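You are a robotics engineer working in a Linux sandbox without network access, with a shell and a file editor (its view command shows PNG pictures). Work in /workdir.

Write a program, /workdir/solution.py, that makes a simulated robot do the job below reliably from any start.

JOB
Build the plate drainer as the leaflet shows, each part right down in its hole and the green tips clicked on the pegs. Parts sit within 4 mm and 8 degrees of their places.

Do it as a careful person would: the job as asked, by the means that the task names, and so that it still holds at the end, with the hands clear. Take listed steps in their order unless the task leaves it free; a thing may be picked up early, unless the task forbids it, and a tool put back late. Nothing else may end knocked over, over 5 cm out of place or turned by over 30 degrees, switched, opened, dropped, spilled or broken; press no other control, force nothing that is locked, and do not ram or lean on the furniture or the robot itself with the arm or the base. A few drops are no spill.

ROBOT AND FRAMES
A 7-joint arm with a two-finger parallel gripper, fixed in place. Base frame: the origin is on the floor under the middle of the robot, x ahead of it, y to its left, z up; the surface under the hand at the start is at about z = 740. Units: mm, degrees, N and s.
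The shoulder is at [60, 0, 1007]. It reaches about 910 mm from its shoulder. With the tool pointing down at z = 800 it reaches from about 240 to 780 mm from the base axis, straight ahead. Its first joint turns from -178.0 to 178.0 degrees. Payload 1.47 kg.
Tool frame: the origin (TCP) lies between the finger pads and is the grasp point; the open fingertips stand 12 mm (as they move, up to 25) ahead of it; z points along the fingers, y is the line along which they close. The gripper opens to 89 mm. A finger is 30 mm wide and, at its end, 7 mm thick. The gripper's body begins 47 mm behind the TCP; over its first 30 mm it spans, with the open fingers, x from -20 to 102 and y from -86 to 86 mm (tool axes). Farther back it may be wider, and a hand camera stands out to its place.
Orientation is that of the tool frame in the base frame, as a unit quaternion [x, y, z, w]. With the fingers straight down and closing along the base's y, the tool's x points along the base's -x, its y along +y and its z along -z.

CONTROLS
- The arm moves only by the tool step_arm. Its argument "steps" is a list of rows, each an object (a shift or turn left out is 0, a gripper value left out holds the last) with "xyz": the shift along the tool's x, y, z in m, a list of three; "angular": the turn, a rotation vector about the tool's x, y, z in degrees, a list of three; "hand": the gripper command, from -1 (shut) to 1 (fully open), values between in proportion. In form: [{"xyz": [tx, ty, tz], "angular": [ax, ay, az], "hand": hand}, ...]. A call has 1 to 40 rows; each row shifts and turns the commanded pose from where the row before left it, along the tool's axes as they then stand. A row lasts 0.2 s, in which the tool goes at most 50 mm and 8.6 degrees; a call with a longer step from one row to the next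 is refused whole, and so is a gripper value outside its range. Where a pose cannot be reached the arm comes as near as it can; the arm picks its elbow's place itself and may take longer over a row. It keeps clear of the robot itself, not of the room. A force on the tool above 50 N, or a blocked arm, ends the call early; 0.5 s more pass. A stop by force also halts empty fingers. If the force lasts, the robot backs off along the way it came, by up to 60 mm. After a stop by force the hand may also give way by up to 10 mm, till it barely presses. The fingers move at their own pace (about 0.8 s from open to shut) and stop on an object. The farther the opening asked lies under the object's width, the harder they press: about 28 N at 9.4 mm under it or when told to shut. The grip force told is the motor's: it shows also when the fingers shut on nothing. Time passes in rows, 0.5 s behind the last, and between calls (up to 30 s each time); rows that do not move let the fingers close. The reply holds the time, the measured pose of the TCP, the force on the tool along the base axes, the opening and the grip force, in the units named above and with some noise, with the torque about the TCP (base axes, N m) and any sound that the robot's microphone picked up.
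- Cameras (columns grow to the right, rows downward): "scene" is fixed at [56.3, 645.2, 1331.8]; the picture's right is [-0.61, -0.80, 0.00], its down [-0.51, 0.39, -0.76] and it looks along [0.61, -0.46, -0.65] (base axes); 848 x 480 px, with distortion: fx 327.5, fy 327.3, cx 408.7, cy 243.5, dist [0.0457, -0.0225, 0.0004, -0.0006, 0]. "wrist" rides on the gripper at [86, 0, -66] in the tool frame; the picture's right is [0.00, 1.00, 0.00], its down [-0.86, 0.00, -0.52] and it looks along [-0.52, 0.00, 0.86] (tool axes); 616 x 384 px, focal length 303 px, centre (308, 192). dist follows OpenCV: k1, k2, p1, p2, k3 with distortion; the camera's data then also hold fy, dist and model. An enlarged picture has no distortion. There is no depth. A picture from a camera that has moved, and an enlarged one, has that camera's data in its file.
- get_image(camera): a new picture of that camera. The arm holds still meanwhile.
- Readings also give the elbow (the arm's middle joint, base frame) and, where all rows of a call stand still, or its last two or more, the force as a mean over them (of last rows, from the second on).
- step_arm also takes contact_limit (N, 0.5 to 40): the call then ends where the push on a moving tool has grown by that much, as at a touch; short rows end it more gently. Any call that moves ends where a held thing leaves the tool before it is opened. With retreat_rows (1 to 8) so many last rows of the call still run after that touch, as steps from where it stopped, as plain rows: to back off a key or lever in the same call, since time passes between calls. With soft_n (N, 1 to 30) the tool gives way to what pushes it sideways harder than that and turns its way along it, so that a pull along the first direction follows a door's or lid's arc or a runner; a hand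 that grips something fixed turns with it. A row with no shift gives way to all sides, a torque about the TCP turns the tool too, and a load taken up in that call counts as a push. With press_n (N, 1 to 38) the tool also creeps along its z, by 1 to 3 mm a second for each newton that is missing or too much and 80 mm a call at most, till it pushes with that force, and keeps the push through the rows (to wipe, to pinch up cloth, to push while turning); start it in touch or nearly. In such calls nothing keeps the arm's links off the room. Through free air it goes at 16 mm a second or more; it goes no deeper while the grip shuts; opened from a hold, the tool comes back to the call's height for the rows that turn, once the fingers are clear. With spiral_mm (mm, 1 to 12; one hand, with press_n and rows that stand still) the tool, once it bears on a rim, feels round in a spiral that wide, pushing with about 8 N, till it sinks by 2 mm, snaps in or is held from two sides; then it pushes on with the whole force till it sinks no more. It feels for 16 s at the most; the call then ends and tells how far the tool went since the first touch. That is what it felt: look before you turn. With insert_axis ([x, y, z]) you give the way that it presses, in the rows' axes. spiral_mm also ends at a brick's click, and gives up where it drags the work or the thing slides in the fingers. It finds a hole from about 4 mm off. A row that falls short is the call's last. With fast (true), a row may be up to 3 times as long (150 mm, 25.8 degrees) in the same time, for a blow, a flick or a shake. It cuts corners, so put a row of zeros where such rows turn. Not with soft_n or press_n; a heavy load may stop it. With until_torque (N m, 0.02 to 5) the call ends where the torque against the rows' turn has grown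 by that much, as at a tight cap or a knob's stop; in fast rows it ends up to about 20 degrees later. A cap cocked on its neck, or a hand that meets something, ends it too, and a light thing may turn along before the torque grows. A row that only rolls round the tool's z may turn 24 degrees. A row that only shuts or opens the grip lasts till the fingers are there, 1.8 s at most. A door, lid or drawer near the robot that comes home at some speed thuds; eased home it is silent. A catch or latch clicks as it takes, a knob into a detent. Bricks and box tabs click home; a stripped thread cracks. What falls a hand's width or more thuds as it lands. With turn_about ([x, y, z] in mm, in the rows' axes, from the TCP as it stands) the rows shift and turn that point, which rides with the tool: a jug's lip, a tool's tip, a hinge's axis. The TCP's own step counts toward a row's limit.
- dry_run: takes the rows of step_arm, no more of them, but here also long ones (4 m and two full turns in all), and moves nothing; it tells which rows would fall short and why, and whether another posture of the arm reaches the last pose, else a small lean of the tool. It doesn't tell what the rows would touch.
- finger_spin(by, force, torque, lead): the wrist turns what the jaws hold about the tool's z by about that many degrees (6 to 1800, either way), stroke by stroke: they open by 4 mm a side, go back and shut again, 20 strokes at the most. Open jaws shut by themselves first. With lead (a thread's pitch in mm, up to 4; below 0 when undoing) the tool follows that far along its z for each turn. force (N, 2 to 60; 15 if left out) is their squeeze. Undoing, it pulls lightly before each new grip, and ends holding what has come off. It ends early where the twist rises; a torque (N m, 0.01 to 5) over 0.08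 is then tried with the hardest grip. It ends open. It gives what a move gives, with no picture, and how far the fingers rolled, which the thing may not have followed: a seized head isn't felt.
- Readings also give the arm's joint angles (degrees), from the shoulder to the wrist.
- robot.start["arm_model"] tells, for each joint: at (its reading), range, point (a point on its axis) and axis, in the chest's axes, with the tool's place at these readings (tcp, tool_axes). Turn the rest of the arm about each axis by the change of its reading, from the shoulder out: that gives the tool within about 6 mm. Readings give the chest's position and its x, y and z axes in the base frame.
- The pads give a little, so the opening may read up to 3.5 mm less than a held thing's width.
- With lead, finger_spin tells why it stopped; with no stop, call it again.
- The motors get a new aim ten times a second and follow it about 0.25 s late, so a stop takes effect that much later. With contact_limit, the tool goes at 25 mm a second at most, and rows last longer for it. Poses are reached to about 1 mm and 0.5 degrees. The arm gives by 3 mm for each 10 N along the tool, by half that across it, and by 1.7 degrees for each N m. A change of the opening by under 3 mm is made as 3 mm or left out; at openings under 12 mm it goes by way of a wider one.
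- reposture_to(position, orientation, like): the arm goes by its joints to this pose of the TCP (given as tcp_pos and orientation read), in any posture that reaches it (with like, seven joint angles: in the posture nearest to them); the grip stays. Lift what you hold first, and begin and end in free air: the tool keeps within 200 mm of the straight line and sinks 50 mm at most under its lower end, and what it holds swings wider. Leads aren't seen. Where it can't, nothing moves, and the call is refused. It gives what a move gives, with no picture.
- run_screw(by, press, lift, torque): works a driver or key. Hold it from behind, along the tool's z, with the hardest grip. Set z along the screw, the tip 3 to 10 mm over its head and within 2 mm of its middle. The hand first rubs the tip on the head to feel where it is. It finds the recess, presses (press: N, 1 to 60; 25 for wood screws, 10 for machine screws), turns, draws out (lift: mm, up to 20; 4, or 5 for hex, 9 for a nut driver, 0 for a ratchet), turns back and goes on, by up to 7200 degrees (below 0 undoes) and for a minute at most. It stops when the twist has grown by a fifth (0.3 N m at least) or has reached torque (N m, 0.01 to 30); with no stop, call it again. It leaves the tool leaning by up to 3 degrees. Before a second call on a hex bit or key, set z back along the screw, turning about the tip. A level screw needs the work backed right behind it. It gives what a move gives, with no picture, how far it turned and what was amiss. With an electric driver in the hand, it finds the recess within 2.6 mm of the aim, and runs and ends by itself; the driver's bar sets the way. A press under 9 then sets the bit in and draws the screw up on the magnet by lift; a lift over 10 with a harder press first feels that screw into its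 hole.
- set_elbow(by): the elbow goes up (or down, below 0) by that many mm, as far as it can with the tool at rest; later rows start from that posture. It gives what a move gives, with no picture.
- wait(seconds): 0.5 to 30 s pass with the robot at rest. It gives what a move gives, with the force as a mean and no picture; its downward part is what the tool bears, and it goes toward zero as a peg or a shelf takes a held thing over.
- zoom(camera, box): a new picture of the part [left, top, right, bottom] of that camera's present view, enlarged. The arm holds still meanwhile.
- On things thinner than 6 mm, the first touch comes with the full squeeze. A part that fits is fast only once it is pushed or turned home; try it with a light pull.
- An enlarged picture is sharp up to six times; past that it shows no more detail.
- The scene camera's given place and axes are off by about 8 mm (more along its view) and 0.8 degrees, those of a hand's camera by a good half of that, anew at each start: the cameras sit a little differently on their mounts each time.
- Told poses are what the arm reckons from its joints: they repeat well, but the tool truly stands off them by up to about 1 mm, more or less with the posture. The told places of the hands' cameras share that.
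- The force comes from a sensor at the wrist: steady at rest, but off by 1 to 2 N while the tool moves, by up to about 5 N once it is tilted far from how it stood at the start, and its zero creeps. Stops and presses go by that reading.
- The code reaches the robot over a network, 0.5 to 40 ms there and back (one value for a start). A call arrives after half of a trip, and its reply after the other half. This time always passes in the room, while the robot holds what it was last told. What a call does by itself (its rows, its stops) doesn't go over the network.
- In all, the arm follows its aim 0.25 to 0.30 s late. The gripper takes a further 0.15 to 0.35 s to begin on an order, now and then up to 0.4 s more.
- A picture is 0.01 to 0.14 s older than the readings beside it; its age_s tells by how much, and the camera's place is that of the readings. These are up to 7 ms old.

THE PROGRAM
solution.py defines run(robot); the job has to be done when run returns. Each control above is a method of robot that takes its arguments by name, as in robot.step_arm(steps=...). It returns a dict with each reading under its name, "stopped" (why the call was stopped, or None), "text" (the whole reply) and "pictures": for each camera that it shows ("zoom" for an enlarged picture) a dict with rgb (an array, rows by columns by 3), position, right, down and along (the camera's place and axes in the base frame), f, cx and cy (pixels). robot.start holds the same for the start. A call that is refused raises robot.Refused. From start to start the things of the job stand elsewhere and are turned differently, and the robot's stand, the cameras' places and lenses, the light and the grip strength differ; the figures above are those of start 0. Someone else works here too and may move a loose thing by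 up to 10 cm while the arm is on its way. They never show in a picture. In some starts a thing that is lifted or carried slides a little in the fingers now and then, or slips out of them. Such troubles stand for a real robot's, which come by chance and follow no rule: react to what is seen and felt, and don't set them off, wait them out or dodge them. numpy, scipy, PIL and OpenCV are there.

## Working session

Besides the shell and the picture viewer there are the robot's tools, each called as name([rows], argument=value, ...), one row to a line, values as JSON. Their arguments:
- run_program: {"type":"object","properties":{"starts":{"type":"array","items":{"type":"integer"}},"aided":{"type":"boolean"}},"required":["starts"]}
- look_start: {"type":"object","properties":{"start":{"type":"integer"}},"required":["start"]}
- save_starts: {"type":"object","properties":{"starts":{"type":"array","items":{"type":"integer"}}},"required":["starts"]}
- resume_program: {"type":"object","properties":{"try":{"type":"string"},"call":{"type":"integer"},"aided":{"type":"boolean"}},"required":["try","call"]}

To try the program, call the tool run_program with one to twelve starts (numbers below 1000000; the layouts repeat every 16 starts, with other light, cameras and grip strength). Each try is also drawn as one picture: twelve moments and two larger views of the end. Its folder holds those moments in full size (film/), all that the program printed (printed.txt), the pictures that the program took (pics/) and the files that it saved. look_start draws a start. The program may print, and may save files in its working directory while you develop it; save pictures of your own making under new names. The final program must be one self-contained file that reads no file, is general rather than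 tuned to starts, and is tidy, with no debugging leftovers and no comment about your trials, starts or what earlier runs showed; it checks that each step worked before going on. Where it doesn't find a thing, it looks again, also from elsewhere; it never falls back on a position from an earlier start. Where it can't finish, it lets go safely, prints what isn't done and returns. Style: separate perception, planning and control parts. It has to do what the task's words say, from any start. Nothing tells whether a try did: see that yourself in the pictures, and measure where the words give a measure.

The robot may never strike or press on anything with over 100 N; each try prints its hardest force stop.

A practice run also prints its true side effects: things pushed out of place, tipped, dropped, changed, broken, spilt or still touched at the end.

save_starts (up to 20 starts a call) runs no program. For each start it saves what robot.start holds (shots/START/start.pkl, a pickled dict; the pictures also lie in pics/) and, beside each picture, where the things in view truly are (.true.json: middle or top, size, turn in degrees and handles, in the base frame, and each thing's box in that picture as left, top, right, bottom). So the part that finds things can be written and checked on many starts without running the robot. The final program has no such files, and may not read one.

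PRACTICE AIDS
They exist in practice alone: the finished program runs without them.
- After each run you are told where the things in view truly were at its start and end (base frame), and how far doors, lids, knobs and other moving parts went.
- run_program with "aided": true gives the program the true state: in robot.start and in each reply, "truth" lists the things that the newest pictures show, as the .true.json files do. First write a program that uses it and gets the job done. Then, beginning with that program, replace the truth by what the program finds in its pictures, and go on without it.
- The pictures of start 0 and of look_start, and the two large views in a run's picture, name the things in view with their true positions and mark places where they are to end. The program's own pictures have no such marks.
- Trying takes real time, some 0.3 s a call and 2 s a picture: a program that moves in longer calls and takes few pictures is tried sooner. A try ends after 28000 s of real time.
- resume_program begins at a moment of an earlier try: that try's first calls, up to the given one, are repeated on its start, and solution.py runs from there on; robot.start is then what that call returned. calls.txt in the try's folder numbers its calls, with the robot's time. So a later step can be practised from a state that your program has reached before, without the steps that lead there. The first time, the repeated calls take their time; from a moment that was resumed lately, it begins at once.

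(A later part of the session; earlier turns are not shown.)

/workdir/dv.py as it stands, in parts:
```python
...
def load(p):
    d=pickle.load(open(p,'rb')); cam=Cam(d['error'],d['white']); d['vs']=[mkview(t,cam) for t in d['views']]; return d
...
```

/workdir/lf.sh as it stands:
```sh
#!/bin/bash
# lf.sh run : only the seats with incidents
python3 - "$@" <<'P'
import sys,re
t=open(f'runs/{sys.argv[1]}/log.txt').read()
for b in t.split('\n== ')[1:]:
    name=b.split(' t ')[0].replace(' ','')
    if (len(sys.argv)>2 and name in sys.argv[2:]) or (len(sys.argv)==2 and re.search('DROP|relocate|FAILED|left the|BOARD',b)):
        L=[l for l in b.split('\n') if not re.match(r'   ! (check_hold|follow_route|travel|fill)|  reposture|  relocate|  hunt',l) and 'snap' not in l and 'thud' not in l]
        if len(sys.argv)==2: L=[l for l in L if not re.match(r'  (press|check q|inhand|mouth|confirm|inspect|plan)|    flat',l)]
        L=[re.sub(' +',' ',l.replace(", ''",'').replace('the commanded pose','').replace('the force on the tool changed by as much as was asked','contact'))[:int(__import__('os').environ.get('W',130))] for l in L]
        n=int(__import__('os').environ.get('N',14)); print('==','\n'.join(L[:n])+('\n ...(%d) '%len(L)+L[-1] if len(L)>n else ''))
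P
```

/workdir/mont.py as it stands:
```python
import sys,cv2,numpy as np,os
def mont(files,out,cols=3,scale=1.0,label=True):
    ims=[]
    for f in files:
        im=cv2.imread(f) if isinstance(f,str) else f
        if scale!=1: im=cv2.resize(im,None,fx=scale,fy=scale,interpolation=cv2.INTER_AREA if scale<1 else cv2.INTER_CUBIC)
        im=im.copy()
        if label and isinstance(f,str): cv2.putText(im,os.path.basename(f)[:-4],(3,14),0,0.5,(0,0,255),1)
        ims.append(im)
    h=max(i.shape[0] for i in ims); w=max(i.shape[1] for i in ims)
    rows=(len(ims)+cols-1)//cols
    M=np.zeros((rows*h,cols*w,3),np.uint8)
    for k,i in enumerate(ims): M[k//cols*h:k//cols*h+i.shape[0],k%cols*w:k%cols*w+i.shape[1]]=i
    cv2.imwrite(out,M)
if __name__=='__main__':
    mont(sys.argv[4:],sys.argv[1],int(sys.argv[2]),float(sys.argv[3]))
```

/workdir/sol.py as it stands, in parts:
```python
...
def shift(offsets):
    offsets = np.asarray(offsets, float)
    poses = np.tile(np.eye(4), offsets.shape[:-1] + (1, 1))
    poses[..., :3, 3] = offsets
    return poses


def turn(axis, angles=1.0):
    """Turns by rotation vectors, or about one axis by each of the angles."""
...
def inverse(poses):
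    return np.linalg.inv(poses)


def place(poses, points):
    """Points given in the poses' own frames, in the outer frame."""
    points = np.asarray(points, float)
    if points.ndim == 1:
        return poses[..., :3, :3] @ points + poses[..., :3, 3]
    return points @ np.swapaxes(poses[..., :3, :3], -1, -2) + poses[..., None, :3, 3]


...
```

run_program(starts=[16,17,18,19,20,21,22,23,24,25,26,27])

```text
start 16: the program ran to its end; ended at 778 s after 483 calls; force stops 0; side effects: none; picture: runs/022_start16/film.png
truly, at the start (base frame, mm): tall plate hoop middle [490.0, 559.0, 804.0], turned -90.0 degrees; tall plate hoop middle [490.0, 493.0, 804.0], turned -90.0 degrees; tall plate hoop middle [490.0, 460.0, 804.0], turned -90.0 degrees; tall plate hoop middle [490.0, 394.0, 804.0], turned -90.0 degrees; low saucer hoop middle [490.0, 522.0, 788.0], turned -90.0 degrees; low saucer hoop middle [490.0, 423.0, 788.0], turned -90.0 degrees; low saucer hoop middle [490.0, 357.0, 788.0], turned -90.0 degrees; glass peg middle [445.0, -80.0, 807.0], turned -90.0 degrees; glass peg middle [445.0, -136.0, 807.0], turned -90.0 degrees; glass peg middle [445.0, -192.0, 807.0], turned -90.0 degrees; glass peg middle [445.0, -248.0, 807.0], turned -90.0 degrees; cutlery pot middle [726.0, -226.0, 768.0], turned 90.0 degrees; pot drain insert middle [565.0, -230.0, 809.0], turned 33.0 degrees; peg tip middle [302.0, -67.0, 751.0], turned -9.0 degrees; peg tip middle [304.0, -163.0, 751.0], turned 109.0 degrees; peg tip middle [368.0, -226.0, 761.0], turned 91.0 degrees
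truly, at the end (base frame, mm): tall plate hoop middle [461.0, 200.0, 812.0], turned -90.0 degrees; tall plate hoop middle [459.0, 230.0, 812.0], turned -90.0 degrees; tall plate hoop middle [460.0, 264.0, 812.0], turned -90.0 degrees; tall plate hoop middle [460.0, 290.0, 812.0], turned -90.0 degrees; low saucer hoop middle [460.0, 110.0, 796.0], turned -90.0 degrees; low saucer hoop middle [460.0, 140.0, 796.0], turned -90.0 degrees; low saucer hoop middle [460.0, 172.0, 796.0], turned 90.0 degrees; glass peg middle [568.0, 265.0, 815.0], turned -60.0 degrees; glass peg middle [568.0, 185.0, 815.0], turned -58.0 degrees; glass peg middle [568.0, 105.0, 815.0], turned -56.0 degrees; glass peg middle [568.0, 25.0, 815.0], turned -55.0 degrees; cutlery pot middle [459.0, 29.0, 805.0], turned 57.0 degrees; pot drain insert middle [459.0, 29.0, 821.0], turned -44.0 degrees; peg tip middle [568.0, 265.0, 872.0], turned 17.0 degrees; peg tip middle [568.0, 105.0, 872.0], turned 125.0 degrees; peg tip middle [568.0, 185.0, 872.0], turned 114.0 degrees
The plate drainer is built.  insert {'fingertips': 1, 'press 4 ': 13, 'press 7 ': 5, 'check q': 34, 'snap': 4}
cpu 64 calls 483

start 17: the program ran to its end; ended at 638 s after 418 calls; force stops 0; side effects: none; picture: runs/022_start17/film.png
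truly, at the start (base frame, mm): tall plate hoop middle [-13.0, 777.0, 804.0], turned -45.0 degrees; tall plate hoop middle [34.0, 730.0, 804.0], turned -45.0 degrees; tall plate hoop middle [57.0, 707.0, 804.0], turned -45.0 degrees; tall plate hoop middle [104.0, 660.0, 804.0], turned -45.0 degrees; low saucer hoop middle [13.0, 751.0, 788.0], turned -45.0 degrees; low saucer hoop middle [83.0, 681.0, 788.0], turned -45.0 degrees; low saucer hoop middle [129.0, 634.0, 788.0], turned -45.0 degrees; glass peg middle [407.0, 293.0, 807.0], turned -45.0 degrees; glass peg middle [446.0, 254.0, 807.0], turned -45.0 degrees; glass peg middle [486.0, 214.0, 807.0], turned -45.0 degrees; glass peg middle [525.0, 175.0, 807.0], turned -45.0 degrees; cutlery pot middle [607.0, 363.0, 797.0], turned 128.0 degrees; pot drain insert middle [547.0, 286.0, 809.0], turned -134.0 degrees; peg tip middle [273.0, 294.0, 761.0], turned 113.0 degrees; peg tip middle [349.0, 175.0, 761.0], turned -77.0 degrees; peg tip middle [457.0, 200.0, 761.0], turned -60.0 degrees
truly, at the end (base frame, mm): tall plate hoop middle [219.0, 501.0, 812.0], turned -45.0 degrees; tall plate hoop middle [196.0, 526.0, 812.0], turned -45.0 degrees; tall plate hoop middle [177.0, 544.0, 812.0], turned -45.0 degrees; tall plate hoop middle [153.0, 568.0, 812.0], turned -45.0 degrees; low saucer hoop middle [262.0, 460.0, 796.0], turned -45.0 degrees; low saucer hoop middle [240.0, 480.0, 796.0], turned -45.0 degrees; low saucer hoop middle [283.0, 438.0, 796.0], turned 135.0 degrees; glass peg middle [249.0, 625.0, 815.0], turned -8.0 degrees; glass peg middle [306.0, 567.0, 815.0], turned -2.0 degrees; glass peg middle [363.0, 511.0, 815.0], turned -44.0 degrees; glass peg middle [419.0, 455.0, 815.0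], turned -64.0 degrees; cutlery pot middle [338.0, 381.0, 805.0], turned 34.0 degrees; pot drain insert middle [337.0, 381.0, 821.0], turned -89.0 degrees; peg tip middle [249.0, 625.0, 872.0], turned 136.0 degrees; peg tip middle [306.0, 567.0, 872.0], turned 180.0 degrees; peg tip middle [363.0, 511.0, 872.0], turned -117.0 degrees
The plate drainer is built.  insert {'relocate': 1, 'press 4 ': 13, 'press 7 ': 4, 'check q': 34, 'snap': 4}
cpu 59 calls 418

start 18: the program ran to its end; ended at 841 s after 493 calls; force stops 0; side effects: none; picture: runs/022_start18/film.png
truly, at the start (base frame, mm): tall plate hoop middle [-13.0, 777.0, 804.0], turned -45.0 degrees; tall plate hoop middle [34.0, 730.0, 804.0], turned -45.0 degrees; tall plate hoop middle [57.0, 707.0, 804.0], turned -45.0 degrees; tall plate hoop middle [104.0, 660.0, 804.0], turned -45.0 degrees; low saucer hoop middle [13.0, 751.0, 788.0], turned -45.0 degrees; low saucer hoop middle [83.0, 681.0, 788.0], turned -45.0 degrees; low saucer hoop middle [129.0, 634.0, 788.0], turned -45.0 degrees; glass peg middle [407.0, 293.0, 807.0], turned -45.0 degrees; glass peg middle [446.0, 254.0, 807.0], turned -45.0 degrees; glass peg middle [486.0, 214.0, 807.0], turned -45.0 degrees; glass peg middle [525.0, 175.0, 807.0], turned -45.0 degrees; cutlery pot middle [634.0, 343.0, 797.0], turned 55.0 degrees; pot drain insert middle [513.0, 387.0, 809.0], turned 32.0 degrees; peg tip middle [271.0, 258.0, 761.0], turned -117.0 degrees; peg tip middle [404.0, 216.0, 761.0], turned 19.0 degrees; peg tip middle [406.0, 74.0, 749.0], turned -42.0 degrees
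truly, at the end (base frame, mm): tall plate hoop middle [217.0, 505.0, 812.0], turned -45.0 degrees; tall plate hoop middle [196.0, 526.0, 812.0], turned -45.0 degrees; tall plate hoop middle [175.0, 547.0, 812.0], turned -45.0 degrees; tall plate hoop middle [156.0, 565.0, 812.0], turned -45.0 degrees; low saucer hoop middle [284.0, 439.0, 796.0], turned -45.0 degrees; low saucer hoop middle [262.0, 459.0, 796.0], turned -45.0 degrees; low saucer hoop middle [241.0, 481.0, 796.0], turned 135.0 degrees; glass peg middle [249.0, 625.0, 815.0], turned 124.0 degrees; glass peg middle [306.0, 568.0, 815.0], turned 135.0 degrees; glass peg middle [363.0, 512.0, 815.0], turned 144.0 degrees; glass peg middle [420.0, 455.0, 815.0], turned 110.0 degrees; cutlery pot middle [339.0, 381.0, 805.0], turned 83.0 degrees; pot drain insert middle [338.0, 381.0, 821.0], turned -61.0 degrees; peg tip middle [249.0, 625.0, 872.0], turned -38.0 degrees; peg tip middle [306.0, 568.0, 872.0], turned 155.0 degrees; peg tip middle [420.0, 455.0, 871.0], turned -119.0 degrees
The plate drainer is built.  insert {'relocate': 2, 'press 4 ': 14, 'press 7 ': 4, 'check q': 34, 'snap': 4, 'left the': 2}
cpu 94 calls 493

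start 19: the program ran to its end; ended at 1921 s after 1456 calls; force stops 0; side effects: none; picture: runs/022_start19/film.png
truly, at the start (base frame, mm): tall plate hoop middle [128.0, 635.0, 804.0], turned -45.0 degrees; tall plate hoop middle [175.0, 589.0, 804.0], turned -45.0 degrees; tall plate hoop middle [198.0, 565.0, 804.0], turned -45.0 degrees; tall plate hoop middle [245.0, 519.0, 804.0], turned -45.0 degrees; low saucer hoop middle [154.0, 610.0, 788.0], turned -45.0 degrees; low saucer hoop middle [224.0, 540.0, 788.0], turned -45.0 degrees; low saucer hoop middle [271.0, 493.0, 788.0], turned -45.0 degrees; glass peg middle [548.0, 152.0, 807.0], turned -45.0 degrees; glass peg middle [588.0, 112.0, 807.0], turned -45.0 degrees; glass peg middle [627.0, 73.0, 807.0], turned -45.0 degrees; glass peg middle [667.0, 33.0, 807.0], turned -45.0 degrees; pot drain insert middle [662.0, 194.0, 809.0], turned 133.0 degrees; peg tip middle [552.0, 100.0, 761.0], turned 32.0 degrees; peg tip middle [501.0, 23.0, 761.0], turned 26.0 degrees; peg tip middle [519.0, -39.0, 749.0], turned -41.0 degrees; peg tip middle [657.0, -15.0, 761.0], turned -124.0 degrees
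truly, at the end (base frame, mm): tall plate hoop middle [361.0, 361.0, 812.0], turned -45.0 degrees; tall plate hoop middle [340.0, 382.0, 812.0], turned -45.0 degrees; tall plate hoop middle [319.0, 403.0, 812.0], turned -45.0 degrees; tall plate hoop middle [295.0, 427.0, 812.0], turned -45.0 degrees; low saucer hoop middle [424.0, 297.0, 796.0], turned -45.0 degrees; low saucer hoop middle [404.0, 318.0, 796.0], turned -45.0 degrees; low saucer hoop middle [383.0, 340.0, 796.0], turned 135.0 degrees; glass peg middle [391.0, 483.0, 815.0], turned 62.0 degrees; glass peg middle [448.0, 426.0, 815.0], turned 62.0 degrees; glass peg middle [505.0, 370.0, 815.0], turned -86.0 degrees; glass peg middle [561.0, 314.0, 815.0], turned 139.0 degrees; cutlery pot middle [480.0, 241.0, 805.0], turned 26.0 degrees; pot drain insert middle [662.0, 194.0, 809.0], turned 47.0 degrees; peg tip middle [391.0, 483.0, 872.0], turned 137.0 degrees; peg tip middle [448.0, 426.0, 872.0], turned 126.0 degrees; peg tip middle [561.0, 314.0, 872.0], turned 152.0 degrees
Stopped: insert could not be put in. Not done: insert.  insert {'relocate': 10, 'press 4 ': 134, 'press 7 ': 4, 'check q': 32, 'snap': 4}
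cpu 171 calls 1456

start 20: the program ran to its end; ended at 642 s after 418 calls; force stops 0; side effects: none; picture: runs/022_start20/film.png
truly, at the start (base frame, mm): tall plate hoop middle [93.0, 671.0, 804.0], turned -45.0 degrees; tall plate hoop middle [140.0, 624.0, 804.0], turned -45.0 degrees; tall plate hoop middle [163.0, 601.0, 804.0], turned -45.0 degrees; tall plate hoop middle [210.0, 554.0, 804.0], turned -45.0 degrees; low saucer hoop middle [119.0, 645.0, 788.0], turned -45.0 degrees; low saucer hoop middle [189.0, 575.0, 788.0], turned -45.0 degrees; low saucer hoop middle [235.0, 528.0, 788.0], turned -45.0 degrees; glass peg middle [513.0, 187.0, 807.0], turned -45.0 degrees; glass peg middle [552.0, 148.0, 807.0], turned -45.0 degrees; glass peg middle [592.0, 108.0, 807.0], turned -45.0 degrees; glass peg middle [631.0, 69.0, 807.0], turned -45.0 degrees; cutlery pot middle [592.0, 261.0, 797.0], turned 106.0 degrees; pot drain insert middle [720.0, 246.0, 809.0], turned -57.0 degrees; peg tip middle [398.0, 101.0, 751.0], turned 157.0 degrees; peg tip middle [499.0, 107.0, 761.0], turned -98.0 degrees; peg tip middle [501.0, -4.0, 749.0], turned -53.0 degrees
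truly, at the end (base frame, mm): tall plate hoop middle [326.0, 396.0, 812.0], turned -45.0 degrees; tall plate hoop middle [301.0, 420.0, 812.0], turned -45.0 degrees; tall plate hoop middle [282.0, 438.0, 812.0], turned -45.0 degrees; tall plate hoop middle [259.0, 462.0, 812.0], turned -45.0 degrees; low saucer hoop middle [389.0, 332.0, 796.0], turned -45.0 degrees; low saucer hoop middle [367.0, 356.0, 796.0], turned -45.0 degrees; low saucer hoop middle [346.0, 376.0, 796.0], turned 135.0 degrees; glass peg middle [356.0, 518.0, 815.0], turned -58.0 degrees; glass peg middle [412.0, 462.0, 815.0], turned -60.0 degrees; glass peg middle [469.0, 406.0, 815.0], turned 31.0 degrees; glass peg middle [526.0, 349.0, 815.0], turned -63.0 degrees; cutlery pot middle [445.0, 275.0, 805.0], turned 128.0 degrees; pot drain insert middle [444.0, 275.0, 821.0], turned 65.0 degrees; peg tip middle [469.0, 406.0, 872.0], turned 150.0 degrees; peg tip middle [356.0, 518.0, 872.0], turned -103.0 degrees; peg tip middle [526.0, 349.0, 872.0], turned -165.0 degrees
The plate drainer is built.  insert {'press 4 ': 13, 'press 7 ': 4, 'check q': 34, 'snap': 4}
cpu 51 calls 418

start 21: the program ran to its end; ended at 2360 s after 1533 calls; force stops 1, the hardest at 50 N; side effects: none; picture: runs/022_start21/film.png
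truly, at the start (base frame, mm): tall plate hoop middle [440.0, 559.0, 804.0], turned -90.0 degrees; tall plate hoop middle [440.0, 493.0, 804.0], turned -90.0 degrees; tall plate hoop middle [440.0, 460.0, 804.0], turned -90.0 degrees; tall plate hoop middle [440.0, 394.0, 804.0], turned -90.0 degrees; low saucer hoop middle [440.0, 522.0, 788.0], turned -90.0 degrees; low saucer hoop middle [440.0, 423.0, 788.0], turned -90.0 degrees; low saucer hoop middle [440.0, 357.0, 788.0], turned -90.0 degrees; glass peg middle [395.0, -80.0, 807.0], turned -90.0 degrees; glass peg middle [395.0, -136.0, 807.0], turned -90.0 degrees; glass peg middle [395.0, -192.0, 807.0], turned -90.0 degrees; glass peg middle [395.0, -248.0, 807.0], turned -90.0 degrees; cutlery pot middle [507.0, -186.0, 797.0], turned 89.0 degrees; pot drain insert middle [594.0, -136.0, 809.0], turned -162.0 degrees; peg tip middle [312.0, 0.0, 761.0], turned 146.0 degrees; peg tip middle [357.0, -101.0, 761.0], turned 136.0 degrees; peg tip middle [272.0, -202.0, 761.0], turned -18.0 degrees
truly, at the end (base frame, mm): tall plate hoop middle [441.0, 562.0, 804.0], turned -90.0 degrees; tall plate hoop middle [441.0, 496.0, 804.0], turned -90.0 degrees; tall plate hoop middle [441.0, 463.0, 804.0], turned -90.0 degrees; tall plate hoop middle [441.0, 397.0, 804.0], turned -90.0 degrees; low saucer hoop middle [441.0, 522.0, 788.0], turned -90.0 degrees; low saucer hoop middle [441.0, 423.0, 788.0], turned -90.0 degrees; low saucer hoop middle [441.0, 357.0, 788.0], turned -90.0 degrees; glass peg middle [520.0, 266.0, 815.0], turned 112.0 degrees; glass peg middle [520.0, 186.0, 815.0], turned -73.0 degrees; glass peg middle [520.0, 106.0, 815.0], turned 137.0 degrees; glass peg middle [519.0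, 26.0, 815.0], turned -165.0 degrees; cutlery pot middle [508.0, -186.0, 797.0], turned 89.0 degrees; pot drain insert middle [595.0, -136.0, 809.0], turned -162.0 degrees; peg tip middle [520.0, 266.0, 871.0], turned 135.0 degrees; peg tip middle [520.0, 186.0, 872.0], turned 167.0 degrees; peg tip middle [520.0, 106.0, 871.0], turned -78.0 degrees
Stopped: no tip could be reached. Not done: tip 4, hoop 1, hoop 2, hoop 3, hoop 4, hoop 5, hoop 6, hoop 7, pot, insert.  tip 4 {'relocate': 10, 'fingertips': 2, 'press 4 ': 4, 'press 7 ': 91, 'check q': 24, 'snap': 3}
cpu 191 calls 1533

start 22: the program ran to its end; ended at 845 s after 557 calls; force stops 0; side effects: none; picture: runs/022_start22/film.png
truly, at the start (base frame, mm): tall plate hoop middle [22.0, 741.0, 804.0], turned -45.0 degrees; tall plate hoop middle [69.0, 695.0, 804.0], turned -45.0 degrees; tall plate hoop middle [92.0, 671.0, 804.0], turned -45.0 degrees; tall plate hoop middle [139.0, 625.0, 804.0], turned -45.0 degrees; low saucer hoop middle [48.0, 716.0, 788.0], turned -45.0 degrees; low saucer hoop middle [118.0, 646.0, 788.0], turned -45.0 degrees; low saucer hoop middle [165.0, 599.0, 788.0], turned -45.0 degrees; glass peg middle [442.0, 258.0, 807.0], turned -45.0 degrees; glass peg middle [482.0, 218.0, 807.0], turned -45.0 degrees; glass peg middle [521.0, 179.0, 807.0], turned -45.0 degrees; glass peg middle [561.0, 139.0, 807.0], turned -45.0 degrees; cutlery pot middle [565.0, 306.0, 797.0], turned -150.0 degrees; pot drain insert middle [696.0, 432.0, 756.0], turned 130.0 degrees; peg tip middle [345.0, 238.0, 761.0], turned -74.0 degrees; peg tip middle [409.0, 126.0, 761.0], turned 70.0 degrees; peg tip middle [495.0, 158.0, 761.0], turned 49.0 degrees
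truly, at the end (base frame, mm): tall plate hoop middle [255.0, 467.0, 812.0], turned -45.0 degrees; tall plate hoop middle [231.0, 491.0, 812.0], turned -45.0 degrees; tall plate hoop middle [213.0, 509.0, 812.0], turned -45.0 degrees; tall plate hoop middle [191.0, 530.0, 812.0], turned -45.0 degrees; low saucer hoop middle [319.0, 404.0, 796.0], turned -45.0 degrees; low saucer hoop middle [298.0, 424.0, 796.0], turned -45.0 degrees; low saucer hoop middle [277.0, 446.0, 796.0], turned 135.0 degrees; glass peg middle [285.0, 589.0, 815.0], turned 36.0 degrees; glass peg middle [342.0, 532.0, 815.0], turned -50.0 degrees; glass peg middle [398.0, 476.0, 815.0], turned -86.0 degrees; glass peg middle [455.0, 419.0, 815.0], turned 7.0 degrees; cutlery pot middle [374.0, 347.0, 805.0], turned -145.0 degrees; pot drain insert middle [373.0, 346.0, 821.0], turned -6.0 degrees; peg tip middle [455.0, 419.0, 872.0], turned -168.0 degrees; peg tip middle [285.0, 589.0, 872.0], turned 97.0 degrees; peg tip middle [342.0, 532.0, 872.0], turned 77.0 degrees
The plate drainer is built.  insert {'relocate': 1, 'press 4 ': 27, 'press 7 ': 4, 'check q': 34, 'snap': 4}
cpu 85 calls 557

start 23: the program ran to its end; ended at 362 s after 198 calls; force stops 0; side effects: none; picture: runs/022_start23/film.png
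truly, at the start (base frame, mm): tall plate hoop middle [22.0, 741.0, 804.0], turned -45.0 degrees; tall plate hoop middle [69.0, 695.0, 804.0], turned -45.0 degrees; tall plate hoop middle [92.0, 671.0, 804.0], turned -45.0 degrees; tall plate hoop middle [139.0, 625.0, 804.0], turned -45.0 degrees; low saucer hoop middle [48.0, 716.0, 788.0], turned -45.0 degrees; low saucer hoop middle [118.0, 646.0, 788.0], turned -45.0 degrees; low saucer hoop middle [165.0, 599.0, 788.0], turned -45.0 degrees; glass peg middle [442.0, 258.0, 807.0], turned -45.0 degrees; glass peg middle [482.0, 218.0, 807.0], turned -45.0 degrees; glass peg middle [521.0, 179.0, 807.0], turned -45.0 degrees; glass peg middle [561.0, 139.0, 807.0], turned -45.0 degrees; cutlery pot middle [514.0, 302.0, 797.0], turned -38.0 degrees; pot drain insert middle [625.0, 304.0, 809.0], turned 119.0 degrees; peg tip middle [312.0, 257.0, 761.0], turned 86.0 degrees; peg tip middle [425.0, 210.0, 761.0], turned -124.0 degrees; peg tip middle [507.0, 135.0, 761.0], turned -102.0 degrees
truly, at the end (base frame, mm): tall plate hoop middle [20.0, 744.0, 804.0], turned -45.0 degrees; tall plate hoop middle [67.0, 697.0, 804.0], turned -45.0 degrees; tall plate hoop middle [90.0, 674.0, 804.0], turned -45.0 degrees; tall plate hoop middle [137.0, 627.0, 804.0], turned -45.0 degrees; low saucer hoop middle [48.0, 716.0, 788.0], turned -45.0 degrees; low saucer hoop middle [118.0, 646.0, 788.0], turned -45.0 degrees; low saucer hoop middle [165.0, 599.0, 788.0], turned -45.0 degrees; glass peg middle [398.0, 476.0, 815.0], turned 152.0 degrees; glass peg middle [454.0, 419.0, 815.0], turned -41.0 degrees; cutlery pot middle [514.0, 302.0, 797.0], turned -38.0 degrees; pot drain insert middle [625.0, 304.0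, 809.0], turned 119.0 degrees; peg tip middle [398.0, 476.0, 871.0], turned 179.0 degrees; peg tip middle [285.0, 589.0, 871.0], turned -60.0 degrees; peg tip middle [341.0, 532.0, 871.0], turned 169.0 degrees; peg tip middle [488.0, 144.0, 761.0], turned -173.0 degrees; drainer base middle [322.0, 456.0, 763.0], turned -45.0 degrees
Stopped: no tip could be reached. Not done: tip 4, hoop 1, hoop 2, hoop 3, hoop 4, hoop 5, hoop 6, hoop 7, pot, insert.  tip 4 {'relocate': 1, 'press 4 ': 4, 'press 7 ': 3, 'check q': 14, 'snap': 3}
cpu 75 calls 198

start 24: the program ran to its end; ended at 627 s after 405 calls; force stops 0; side effects: none; picture: runs/022_start24/film.png
truly, at the start (base frame, mm): tall plate hoop middle [93.0, 741.0, 804.0], turned -45.0 degrees; tall plate hoop middle [140.0, 695.0, 804.0], turned -45.0 degrees; tall plate hoop middle [163.0, 671.0, 804.0], turned -45.0 degrees; tall plate hoop middle [210.0, 625.0, 804.0], turned -45.0 degrees; low saucer hoop middle [119.0, 716.0, 788.0], turned -45.0 degrees; low saucer hoop middle [189.0, 646.0, 788.0], turned -45.0 degrees; low saucer hoop middle [235.0, 599.0, 788.0], turned -45.0 degrees; glass peg middle [513.0, 258.0, 807.0], turned -45.0 degrees; glass peg middle [552.0, 218.0, 807.0], turned -45.0 degrees; glass peg middle [592.0, 179.0, 807.0], turned -45.0 degrees; glass peg middle [631.0, 139.0, 807.0], turned -45.0 degrees; cutlery pot middle [651.0, 354.0, 797.0], turned 13.0 degrees; pot drain insert middle [736.0, 306.0, 809.0], turned -1.0 degrees; peg tip middle [451.0, 236.0, 761.0], turned -35.0 degrees; peg tip middle [507.0, 190.0, 761.0], turned -63.0 degrees; peg tip middle [523.0, 97.0, 761.0], turned 73.0 degrees
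truly, at the end (base frame, mm): tall plate hoop middle [323.0, 469.0, 812.0], turned -45.0 degrees; tall plate hoop middle [305.0, 488.0, 812.0], turned -45.0 degrees; tall plate hoop middle [281.0, 512.0, 812.0], turned -45.0 degrees; tall plate hoop middle [262.0, 531.0, 812.0], turned -45.0 degrees; low saucer hoop middle [389.0, 403.0, 796.0], turned -45.0 degrees; low saucer hoop middle [369.0, 424.0, 796.0], turned -45.0 degrees; low saucer hoop middle [347.0, 446.0, 796.0], turned 135.0 degrees; glass peg middle [356.0, 589.0, 815.0], turned -10.0 degrees; glass peg middle [412.0, 532.0, 815.0], turned 1.0 degrees; glass peg middle [469.0, 476.0, 815.0], turned -18.0 degrees; glass peg middle [525.0, 419.0, 815.0], turned 133.0 degrees; cutlery pot middle [445.0, 346.0, 805.0], turned 154.0 degrees; pot drain insert middle [445.0, 346.0, 821.0], turned 10.0 degrees; peg tip middle [356.0, 589.0, 872.0], turned 165.0 degrees; peg tip middle [412.0, 532.0, 872.0], turned 82.0 degrees; peg tip middle [469.0, 476.0, 872.0], turned 103.0 degrees
The plate drainer is built.  insert {'press 4 ': 14, 'press 7 ': 4, 'check q': 34, 'snap': 4}
cpu 47 calls 405

start 25: the program ran to its end; ended at 334 s after 202 calls; force stops 0; side effects: none; picture: runs/022_start25/film.png
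truly, at the start (base frame, mm): tall plate hoop middle [-13.0, 777.0, 804.0], turned -45.0 degrees; tall plate hoop middle [34.0, 730.0, 804.0], turned -45.0 degrees; tall plate hoop middle [57.0, 707.0, 804.0], turned -45.0 degrees; tall plate hoop middle [104.0, 660.0, 804.0], turned -45.0 degrees; low saucer hoop middle [13.0, 751.0, 788.0], turned -45.0 degrees; low saucer hoop middle [83.0, 681.0, 788.0], turned -45.0 degrees; low saucer hoop middle [129.0, 634.0, 788.0], turned -45.0 degrees; glass peg middle [407.0, 293.0, 807.0], turned -45.0 degrees; glass peg middle [446.0, 254.0, 807.0], turned -45.0 degrees; glass peg middle [486.0, 214.0, 807.0], turned -45.0 degrees; glass peg middle [525.0, 175.0, 807.0], turned -45.0 degrees; cutlery pot middle [527.0, 405.0, 797.0], turned -13.0 degrees; pot drain insert middle [580.0, 290.0, 809.0], turned -45.0 degrees; peg tip middle [274.0, 267.0, 761.0], turned -48.0 degrees; peg tip middle [327.0, 175.0, 751.0], turned 91.0 degrees; peg tip middle [450.0, 200.0, 761.0], turned -139.0 degrees
truly, at the end (base frame, mm): tall plate hoop middle [-15.0, 779.0, 804.0], turned -45.0 degrees; tall plate hoop middle [31.0, 732.0, 804.0], turned -45.0 degrees; tall plate hoop middle [55.0, 709.0, 804.0], turned -45.0 degrees; tall plate hoop middle [101.0, 662.0, 804.0], turned -45.0 degrees; low saucer hoop middle [13.0, 751.0, 788.0], turned -45.0 degrees; low saucer hoop middle [83.0, 681.0, 788.0], turned -45.0 degrees; low saucer hoop middle [129.0, 634.0, 788.0], turned -45.0 degrees; glass peg middle [250.0, 624.0, 815.0], turned -8.0 degrees; glass peg middle [307.0, 568.0, 815.0], turned 69.0 degrees; glass peg middle [362.0, 512.0, 815.0], turned -34.0 degrees; glass peg middle [419.0, 455.0, 815.0],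 turned 176.0 degrees; cutlery pot middle [527.0, 405.0, 797.0], turned -13.0 degrees; pot drain insert middle [580.0, 290.0, 809.0], turned -45.0 degrees; peg tip middle [250.0, 624.0, 872.0], turned 129.0 degrees; peg tip middle [363.0, 511.0, 871.0], turned 151.0 degrees; peg tip middle [306.0, 568.0, 872.0], turned 138.0 degrees
Stopped: no tip could be reached. Not done: tip 4, hoop 1, hoop 2, hoop 3, hoop 4, hoop 5, hoop 6, hoop 7, pot, insert.  tip 4 {'press 4 ': 5, 'press 7 ': 3, 'check q': 14, 'snap': 3}
cpu 53 calls 202

start 26: the program ran to its end; ended at 802 s after 492 calls; force stops 0; side effects: none; picture: runs/022_start26/film.png
truly, at the start (base frame, mm): tall plate hoop middle [93.0, 741.0, 804.0], turned -45.0 degrees; tall plate hoop middle [140.0, 695.0, 804.0], turned -45.0 degrees; tall plate hoop middle [163.0, 671.0, 804.0], turned -45.0 degrees; tall plate hoop middle [210.0, 625.0, 804.0], turned -45.0 degrees; low saucer hoop middle [119.0, 716.0, 788.0], turned -45.0 degrees; low saucer hoop middle [189.0, 646.0, 788.0], turned -45.0 degrees; low saucer hoop middle [235.0, 599.0, 788.0], turned -45.0 degrees; glass peg middle [513.0, 258.0, 807.0], turned -45.0 degrees; glass peg middle [552.0, 218.0, 807.0], turned -45.0 degrees; glass peg middle [592.0, 179.0, 807.0], turned -45.0 degrees; glass peg middle [631.0, 139.0, 807.0], turned -45.0 degrees; cutlery pot middle [615.0, 325.0, 797.0], turned -45.0 degrees; pot drain insert middle [765.0, 445.0, 756.0], turned -46.0 degrees; peg tip middle [417.0, 197.0, 761.0], turned 140.0 degrees; peg tip middle [474.0, 116.0, 761.0], turned 119.0 degrees; peg tip middle [520.0, 87.0, 761.0], turned -166.0 degrees
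truly, at the end (base frame, mm): tall plate hoop middle [323.0, 470.0, 812.0], turned -45.0 degrees; tall plate hoop middle [305.0, 488.0, 812.0], turned -45.0 degrees; tall plate hoop middle [284.0, 509.0, 812.0], turned -45.0 degrees; tall plate hoop middle [259.0, 533.0, 812.0], turned -45.0 degrees; low saucer hoop middle [389.0, 403.0, 796.0], turned -45.0 degrees; low saucer hoop middle [368.0, 424.0, 796.0], turned -45.0 degrees; low saucer hoop middle [347.0, 446.0, 796.0], turned 135.0 degrees; glass peg middle [356.0, 589.0, 815.0], turned -125.0 degrees; glass peg middle [412.0, 533.0, 815.0], turned -91.0 degrees; glass peg middle [469.0, 476.0, 815.0], turned 114.0 degrees; glass peg middle [526.0, 419.0, 815.0], turned 124.0 degrees; cutlery pot middle [446.0, 346.0, 805.0], turned 16.0 degrees; pot drain insert middle [447.0, 346.0, 821.0], turned 10.0 degrees; peg tip middle [356.0, 589.0, 871.0], turned 117.0 degrees; peg tip middle [412.0, 533.0, 872.0], turned 88.0 degrees; peg tip middle [469.0, 476.0, 872.0], turned 152.0 degrees
The plate drainer is built.  insert {'relocate': 1, 'press 4 ': 16, 'press 7 ': 4, 'check q': 34, 'snap': 4}
cpu 78 calls 492

start 27: the program ran to its end; ended at 656 s after 416 calls; force stops 0; side effects: none; picture: runs/022_start27/film.png
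truly, at the start (base frame, mm): tall plate hoop middle [164.0, 671.0, 804.0], turned -45.0 degrees; tall plate hoop middle [210.0, 624.0, 804.0], turned -45.0 degrees; tall plate hoop middle [234.0, 601.0, 804.0], turned -45.0 degrees; tall plate hoop middle [280.0, 554.0, 804.0], turned -45.0 degrees; low saucer hoop middle [190.0, 645.0, 788.0], turned -45.0 degrees; low saucer hoop middle [260.0, 575.0, 788.0], turned -45.0 degrees; low saucer hoop middle [306.0, 528.0, 788.0], turned -45.0 degrees; glass peg middle [583.0, 187.0, 807.0], turned -45.0 degrees; glass peg middle [623.0, 148.0, 807.0], turned -45.0 degrees; glass peg middle [663.0, 108.0, 807.0], turned -45.0 degrees; glass peg middle [702.0, 69.0, 807.0], turned -45.0 degrees; cutlery pot middle [634.0, 252.0, 797.0], turned -133.0 degrees; pot drain insert middle [730.0, 158.0, 809.0], turned 161.0 degrees; peg tip middle [427.0, 123.0, 749.0], turned -47.0 degrees; peg tip middle [547.0, 49.0, 761.0], turned 67.0 degrees; peg tip middle [622.0, 29.0, 761.0], turned 133.0 degrees
truly, at the end (base frame, mm): tall plate hoop middle [399.0, 394.0, 812.0], turned -45.0 degrees; tall plate hoop middle [375.0, 417.0, 812.0], turned -45.0 degrees; tall plate hoop middle [352.0, 440.0, 812.0], turned -45.0 degrees; tall plate hoop middle [330.0, 462.0, 812.0], turned -45.0 degrees; low saucer hoop middle [460.0, 333.0, 796.0], turned -45.0 degrees; low saucer hoop middle [438.0, 353.0, 796.0], turned -45.0 degrees; low saucer hoop middle [417.0, 375.0, 796.0], turned 135.0 degrees; glass peg middle [426.0, 518.0, 815.0], turned 167.0 degrees; glass peg middle [483.0, 462.0, 815.0], turned -10.0 degrees; glass peg middle [539.0, 405.0, 815.0], turned -11.0 degrees; glass peg middle [596.0, 349.0,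 815.0], turned 44.0 degrees; cutlery pot middle [516.0, 276.0, 805.0], turned -29.0 degrees; pot drain insert middle [515.0, 275.0, 821.0], turned 173.0 degrees; peg tip middle [596.0, 349.0, 871.0], turned 119.0 degrees; peg tip middle [426.0, 518.0, 872.0], turned 153.0 degrees; peg tip middle [483.0, 462.0, 872.0], turned 12.0 degrees
The plate drainer is built.  insert {'press 4 ': 13, 'press 7 ': 4, 'check q': 34, 'snap': 4}
cpu 48 calls 416
```

```bash
cd /workdir; N=30 W=170 ./lf.sh 022_start19 insert; N=14 W=170 ./lf.sh 022_start19 pot
```

```text
== insert t 613.9 # 397
 plan 0.0 lean 0 twist 104 grasp 0 stop None cpu 0.2
 confirm q 0.65 moved [0.2 0.02 0.21] tilt 0.8
 inhand q 0.77 foot [ 0.11 -0.7 -1.23] rot [0.2 0.34 0. ] w 15.5
 mouth q 0.45 [-0.02 0.99 -0.37] tilt 0.9
 press 4 #412 from [[-1.0, -0.1, 3.2]] to [[-0.9, -0.1, 3.1]] F [0.6, 0.4, 2.3] dt 2.1
 inhand q 0.79 foot [-0.23 0.78 -0.51] rot [-0.2 -0.04 0. ] w 15.5
 mouth q 0.41 [ 1.4 -1.18 0.01] tilt 0.3
 press 4 #420 from [[-0.4, -0.3, 3.5]] to [[-0.1, -0.4, 3.4]] F [0.7, 0.1, 2.7] dt 2.1
 press 4 #425 from [[0.4, -0.3, 3.3]] to [[0.7, -0.6, 3.2]] F [0.2, 0.0, 4.7] dt 2.1
 inhand q 0.76 foot [-0.82 -0.46 -0.12] rot [ 0.08 -0.52 -0. ] w 15.5
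 mouth q 0.40 [-0.38 0.73 0.01] tilt 0.4
 press 4 #434 from [[1.0, -0.4, 3.7]] to [[1.1, -0.2, 3.7]] F [1.2, 0.8, 2.5] dt 4.3
 press 4 #440 from [[0.1, 0.2, 3.8]] to [[0.4, 0.2, 3.7]] F [0.8, 0.8, 2.6] dt 4.3
 press 4 #445 from [[0.2, -0.6, 3.7]] to [[0.1, -0.7, 3.6]] F [1.2, 0.8, 2.5] dt 2.1
 inhand q 0.77 foot [-0.32 -0.07 0. ] rot [-0.01 -0.16 -0. ] w 15.5
 mouth q 0.43 [-0.08 0.08 -0.01] tilt 0.5
 press 4 #453 from [[1.7, 0.3, 3.8]] to [[1.9, 0.3, 3.8]] F [0.5, 0.6, 4.1] dt 2.2
 press 4 #458 from [[-0.4, 0.9, 3.8]] to [[-0.0, 0.9, 3.8]] F [0.3, 0.6, 3.4] dt 2.2
 press 4 #463 from [[-0.7, -1.1, 3.6]] to [[-0.4, -1.2, 3.6]] F [0.5, 1.0, 2.5] dt 2.2
 inhand q 0.77 foot [-0.65 0.36 0.14] rot [ 0.03 -0.45 -0. ] w 15.5
 mouth q 0.41 [ 0.23 -0.17 -0. ] tilt 0.4
 press 4 #473 from [[-1.1, 0.2, 3.7]] to [[-0.4, 0.0, 3.4]] F [0.5, 0.3, 4.3] dt 6.5
 press 4 #479 from [[1.0, -1.2, 3.4]] to [[1.1, -1.1, 3.4]] F [0.1, 0.2, 4.3] dt 4.4
 press 4 #484 from [[0.8, 1.7, 3.5]] to [[0.8, 1.6, 3.4]] F [0.5, 0.4, 3.4] dt 2.2
 inhand q 0.82 foot [-1.19 -0.29 -0.23] rot [ 0.07 -0.31 0. ] w 15.5
 press 2.5 #490 from [[92.9, -161.3, -96.0]] to [[93.9, -161.4, -99.4]] F [0.6, 0.8, 2.8] dt 3.1
 flat [(0.67, 55, -276, 34, 0)] askew [(0.68, 55, -276, 35, 0), (0.67, 55, -276, 36, 0), (0.36, 55, -276, 42, 1, 'X')]
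 inspect 0.63 flat [(0.63, 55, -276, 35, 0)] askew [(0.63, 55, -276, 36, 0)] [-0. -0. 1.]
 -> insert [ 55. -276. 35.] 0 missing 0
 ...(294) 
== pot t 559.4 # 357
 inspect 0.90 flat [(0.9, 222, -380, -7, 90, 'X')] askew [(0.89, 222, -380, -7, 91, 'X')] [-0.99 0.14 -0. ]
 plan 1.7 lean 47 twist 15 grasp 5 stop None cpu 0.3
 confirm q 0.94 moved [-0.13 -0.09 -0.08] tilt 90.1
 inhand q 0.94 foot [-1.1 0.46 2.18] rot [ 0. -0.95 -0. ] w 58.0
 mouth q 0.36 [-0.81 0.1 -0. ] tilt 0.0
 press 4 #377 from [[-0.5, -0.1, 2.7]] to [[-0.2, -0.1, -1.1]] F [0.1, 0.2, 2.8] dt 2.2
 inhand q 0.84 foot [ 0.75 -0.14 -0.34] rot [ 0.14 -0.06 -0.13] w 58.0
 mouth q 0.36 [-0.48 0.26 0.1 ] tilt 0.0
 press 4 #385 from [[-0.3, -0.9, 2.8]] to [[-0.3, -0.9, -0.5]] F [0.3, 0.5, 2.6] dt 2.2
 press 4 #390 from [[0.3, 0.3, 2.9]] to [[0.5, -0.6, -8.2]] F [1.0, 0.6, -0.8] dt 2.2
 press 8 #391 from [[0.5, -0.6, -8.2]] to [[1.0, -1.2, -17.3]] F [0.9, -0.8, 6.1] dt 2.5
 check q 0.84 off [-0.38 0.79 0.35] tilt 0.1
 check q 0.84 off [-0.37 0.64 0.46] tilt 0.1
```

```bash
cd /workdir && for s in 23 25; do head -8 runs/022_start$s/log.txt | cut -c1-400; N=30 W=170 ./lf.sh 022_start$s tip4; done
```

```text
board [322.05 455.23 776.61] 45.13 cam [0.6  1.32 8.44] [0.44 0.06 0.05] {}
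[('ins', 106, -322, 34, 0), ('pot', 26, -245, 23, 180), ('tip', -101, -247, -15, 1), ('tip', -148, -134, -18, 179), ('tip', -112, -413, -15, 0), ('tip', -97, -358, -15, 0)]
== peg 1 t 52.0 # 23
  plan 0.0 lean 1 twist 86 grasp 0 stop None cpu 0.3
  confirm q 0.95 moved [ 0.32 -0.1  -0.07] tilt 0.1
  inhand q 0.88 foot [ 1.31 -0.53  0.48] rot [ 0.1   0.79 -0.  ] w 9.7
  mouth q 0.86 [0.53 0.28 0.14] tilt 0.0
  press 4 #39 from [[-0.1, 0.5, 2.8]] to [[0.3, 0.1, -12.8]] F [-0.3, -0.3, -0.6] dt 2.2
== tip 4 t 340.3 # 197
 no plan
Stopped: no tip could be reached. Not done: tip 4, hoop 1, hoop 2, hoop 3, hoop 4, hoop 5, hoop 6, hoop 7, pot, insert.

board [285.56 492.46 775.6 ] 44.83 cam [ 2.39 -0.63  4.11] [ 0.23 -0.01  0.14] {}
[('ins', 65, -350, 35, 0), ('pot', 109, -232, 24, 180), ('tip', -148, -374, -17, 180), ('tip', -194, -253, -27, 179), ('tip', -89, -323, -14, 1), ('tip', -166, -150, -14, 1)]
== peg 1 t 78.3 # 39
  plan 0.0 lean 0 twist -108 grasp 0 stop None cpu 0.3
  confirm q 0.88 moved [-0.76 -0.05 -0.07] tilt 0.3
  inhand q 0.90 foot [-0.09  0.24  0.26] rot [0.21 0.37 0.  ] w 10.0
  mouth q 0.86 [-0.81 -0.59  0.3 ] tilt 0.0
  press 4 #55 from [[-0.7, 0.1, 2.4]] to [[-0.8, -0.5, -14.3]] F [-0.2, -0.4, 0.1] dt 2.2
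== tip 4 t 309.4 # 197
 inspect 0.91 flat [(0.91, -148, -375, -18, 180, 'X')] askew [(0.92, -148, -375, -19, 180, 'X')] [ 0. 0.01 -1. ]
 no plan
Stopped: no tip could be reached. Not done: tip 4, hoop 1, hoop 2, hoop 3, hoop 4, hoop 5, hoop 6, hoop 7, pot, insert.
```

```bash
cd /workdir && python3 - <<'P'
from dv import *
for st in range(16):
    t=json.load(open(glob.glob(f'shots/{st%16}/pics/*scene.true.json')[0])); t=t.get('things',t) if isinstance(t,dict) else t
    b=[x for x in t if x['name']=='drainer base'][0]
    B=shift(np.array(b['centre'])+(0,0,13))@turn(Z,b['yaw']+90)
    print(st,[(x['name'][-4:],*place(inverse(B),np.array(x['centre'],float)).round().astype(int).tolist(),round(x['tilt'])) for x in t if x['name'] in('peg tip','cutlery pot','pot drain insert')])
P
ls runs/022_start25 | tail -20
```

```text
o021_tip3_pick0.jpg
o022_tip3_seat.pkl
o022_tip3_seat0.jpg
o023_tip3_check.pkl
o023_tip3_check0.jpg
o024_tip4_inspect.pkl
o024_tip4_inspect0.jpg
o024_tip4_inspect1.jpg
pics
printed.txt
solution.py
state_peg1.pkl
state_peg2.pkl
state_peg3.pkl
state_peg4.pkl
state_tip1.pkl
state_tip2.pkl
state_tip3.pkl
state_tip4.pkl
trace.pklTraceback (most recent call last):
  File "<stdin>", line 4, in <module>
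IndexError: list index out of range
```

```bash
cd /workdir && python3 - <<'P'
from dv import *
for st in range(16):
    L=[]
    for f in glob.glob(f'shots/{st%16}/pics/*.true.json'):
        t=json.load(open(f)); t=t.get('things',t) if isinstance(t,dict) else t
        L+=[(x['name'][-4:],*np.round(x['centre']).astype(int).tolist(),round(x['tilt'])) for x in t if x['name'] in('peg tip','cutlery pot','pot drain insert')]
    print(st,sorted(set(L)))
P
python3 mont.py tmp/m.png 2 0.6 runs/022_start25/o024_tip4_inspect0.jpg runs/022_start25/o024_tip4_inspect1.jpg
```

```text
0 [(' pot', 726, -227, 768, 90), (' tip', 302, -67, 751, 0), (' tip', 304, -163, 751, 0), (' tip', 368, -226, 761, 0), ('sert', 565, -230, 809, 0)]
1 [(' pot', 607, 363, 797, 0), (' tip', 273, 294, 761, 0), (' tip', 349, 175, 761, 0), (' tip', 457, 200, 761, 0), ('sert', 547, 286, 809, 0)]
2 [(' pot', 634, 343, 797, 0), (' tip', 271, 258, 761, 0), (' tip', 404, 216, 761, 0), (' tip', 406, 74, 749, 90), ('sert', 513, 387, 809, 0)]
3 [(' pot', 854, 239, 768, 90), (' tip', 501, 23, 761, 0), (' tip', 519, -39, 749, 90), (' tip', 552, 100, 761, 0), ('sert', 662, 194, 809, 0)]
4 [(' pot', 592, 261, 797, 0), (' tip', 398, 101, 751, 0), (' tip', 499, 107, 761, 0), (' tip', 501, -4, 749, 90), ('sert', 720, 246, 809, 0)]
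5 [(' pot', 507, -186, 797, 0), (' tip', 272, -202, 761, 0), (' tip', 312, 0, 761, 0), (' tip', 357, -101, 761, 0), ('sert', 594, -136, 809, 0)]
6 [(' pot', 565, 306, 797, 0), (' tip', 345, 238, 761, 0), (' tip', 409, 126, 761, 0), (' tip', 495, 158, 761, 0), ('sert', 696, 432, 756, 98)]
7 [(' pot', 514, 302, 797, 0), (' tip', 312, 257, 761, 0), (' tip', 425, 210, 761, 0), (' tip', 507, 135, 761, 0), ('sert', 625, 304, 809, 0)]
8 [(' pot', 651, 354, 797, 0), (' tip', 451, 236, 761, 0), (' tip', 507, 190, 761, 0), (' tip', 523, 97, 761, 0), ('sert', 736, 306, 809, 0)]
9 [(' pot', 527, 405, 797, 0), (' tip', 274, 267, 761, 0), (' tip', 327, 175, 751, 0), (' tip', 450, 200, 761, 0), ('sert', 580, 290, 809, 0)]
10 [(' pot', 615, 325, 797, 0), (' tip', 417, 197, 761, 0), (' tip', 474, 116, 761, 0), (' tip', 520, 87, 761, 0), ('sert', 765, 445, 756, 98)]
11 [(' pot', 634, 252, 797, 0), (' tip', 427, 123, 749, 90), (' tip', 547, 49, 761, 0), (' tip', 622, 29, 761, 0), ('sert', 730, 158, 809, 0)]
12 [(' pot', 574, -86, 797, 0), (' tip', 352, -198, 761, 0), (' tip', 392, -118, 761, 0), (' tip', 408, -163, 761, 0), ('sert', 528, -221, 809, 0)]
13 [(' pot', 636, -194, 797, 0), (' tip', 294, -21, 749, 90), (' tip', 305, -122, 751, 0), (' tip', 332, -215, 761, 0), ('sert', 596, -72, 809, 0)]
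14 [(' pot', 564, 311, 797, 0), (' tip', 351, 175, 761, 0), (' tip', 386, 71, 761, 0), (' tip', 482, 100, 761, 0), ('sert', 633, 217, 809, 0)]
15 [(' pot', 580, 249, 797, 0), (' tip', 339, 114, 761, 0), (' tip', 424, 64, 761, 0), (' tip', 479, 27, 761, 0), ('sert', 712, 190, 809, 0)]
```

View /workdir/tmp/m.png

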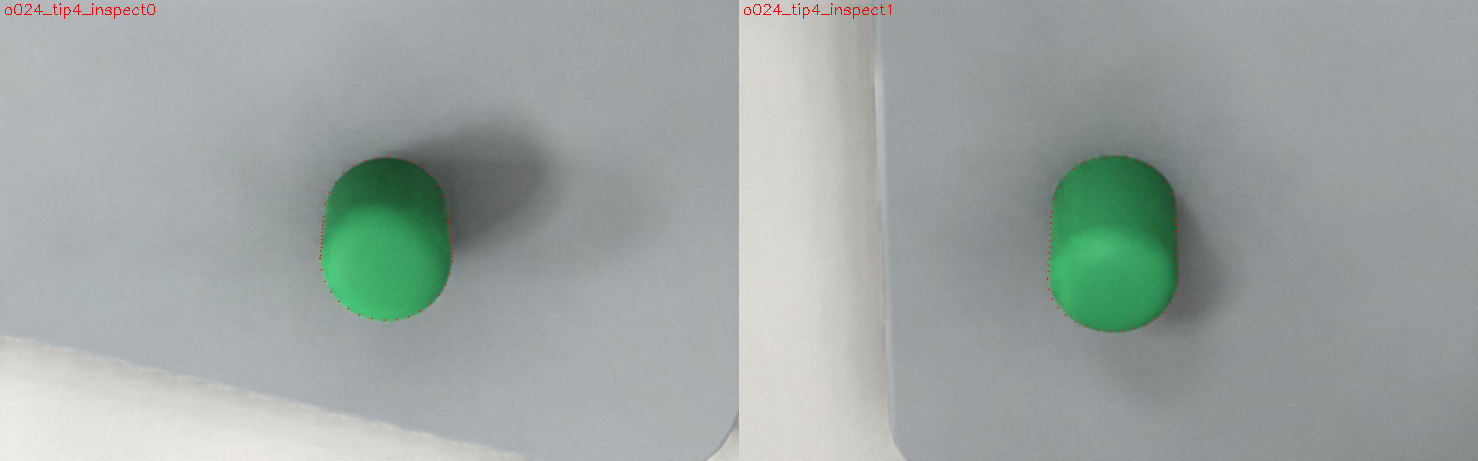

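```bash
cd /workdir && ls runs/022_start19 | grep pot; python3 mont.py tmp/m.png 3 0.45 runs/022_start19/o*_pot_inspect?.jpg runs/022_start19/o*_pot_pick0.jpg runs/022_start19/o*_pot_check0.jpg $(ls runs/022_start19/o*_insert_seat0.jpg | head -1) $(ls runs/022_start19/o*_pot_seat0.jpg | head -1); head -2 runs/022_start21/log.txt | cut -c1-300; N=16 W=170 ./lf.sh 022_start21 tip4
```

```text
o047_pot_inspect.pkl
o047_pot_inspect0.jpg
o047_pot_inspect1.jpg
o048_pot_pick.pkl
o048_pot_pick0.jpg
o049_pot_seat.pkl
o049_pot_seat0.jpg
o050_pot_seat.pkl
o050_pot_seat0.jpg
o051_pot_check.pkl
o051_pot_check0.jpg
state_pot.pkl
  reposture [-91.9, 22.3, 121.0] -> [15.9, -9.6, 0.3]
board [449.14 143.8  776.17] 0.09 cam [ 5.14 -4.47 -2.28] [-0.02  0.2   0.16] {}
== tip 4 t 2347.1 # 1532
 no plan
Stopped: no tip could be reached. Not done: tip 4, hoop 1, hoop 2, hoop 3, hoop 4, hoop 5, hoop 6, hoop 7, pot, insert.
```

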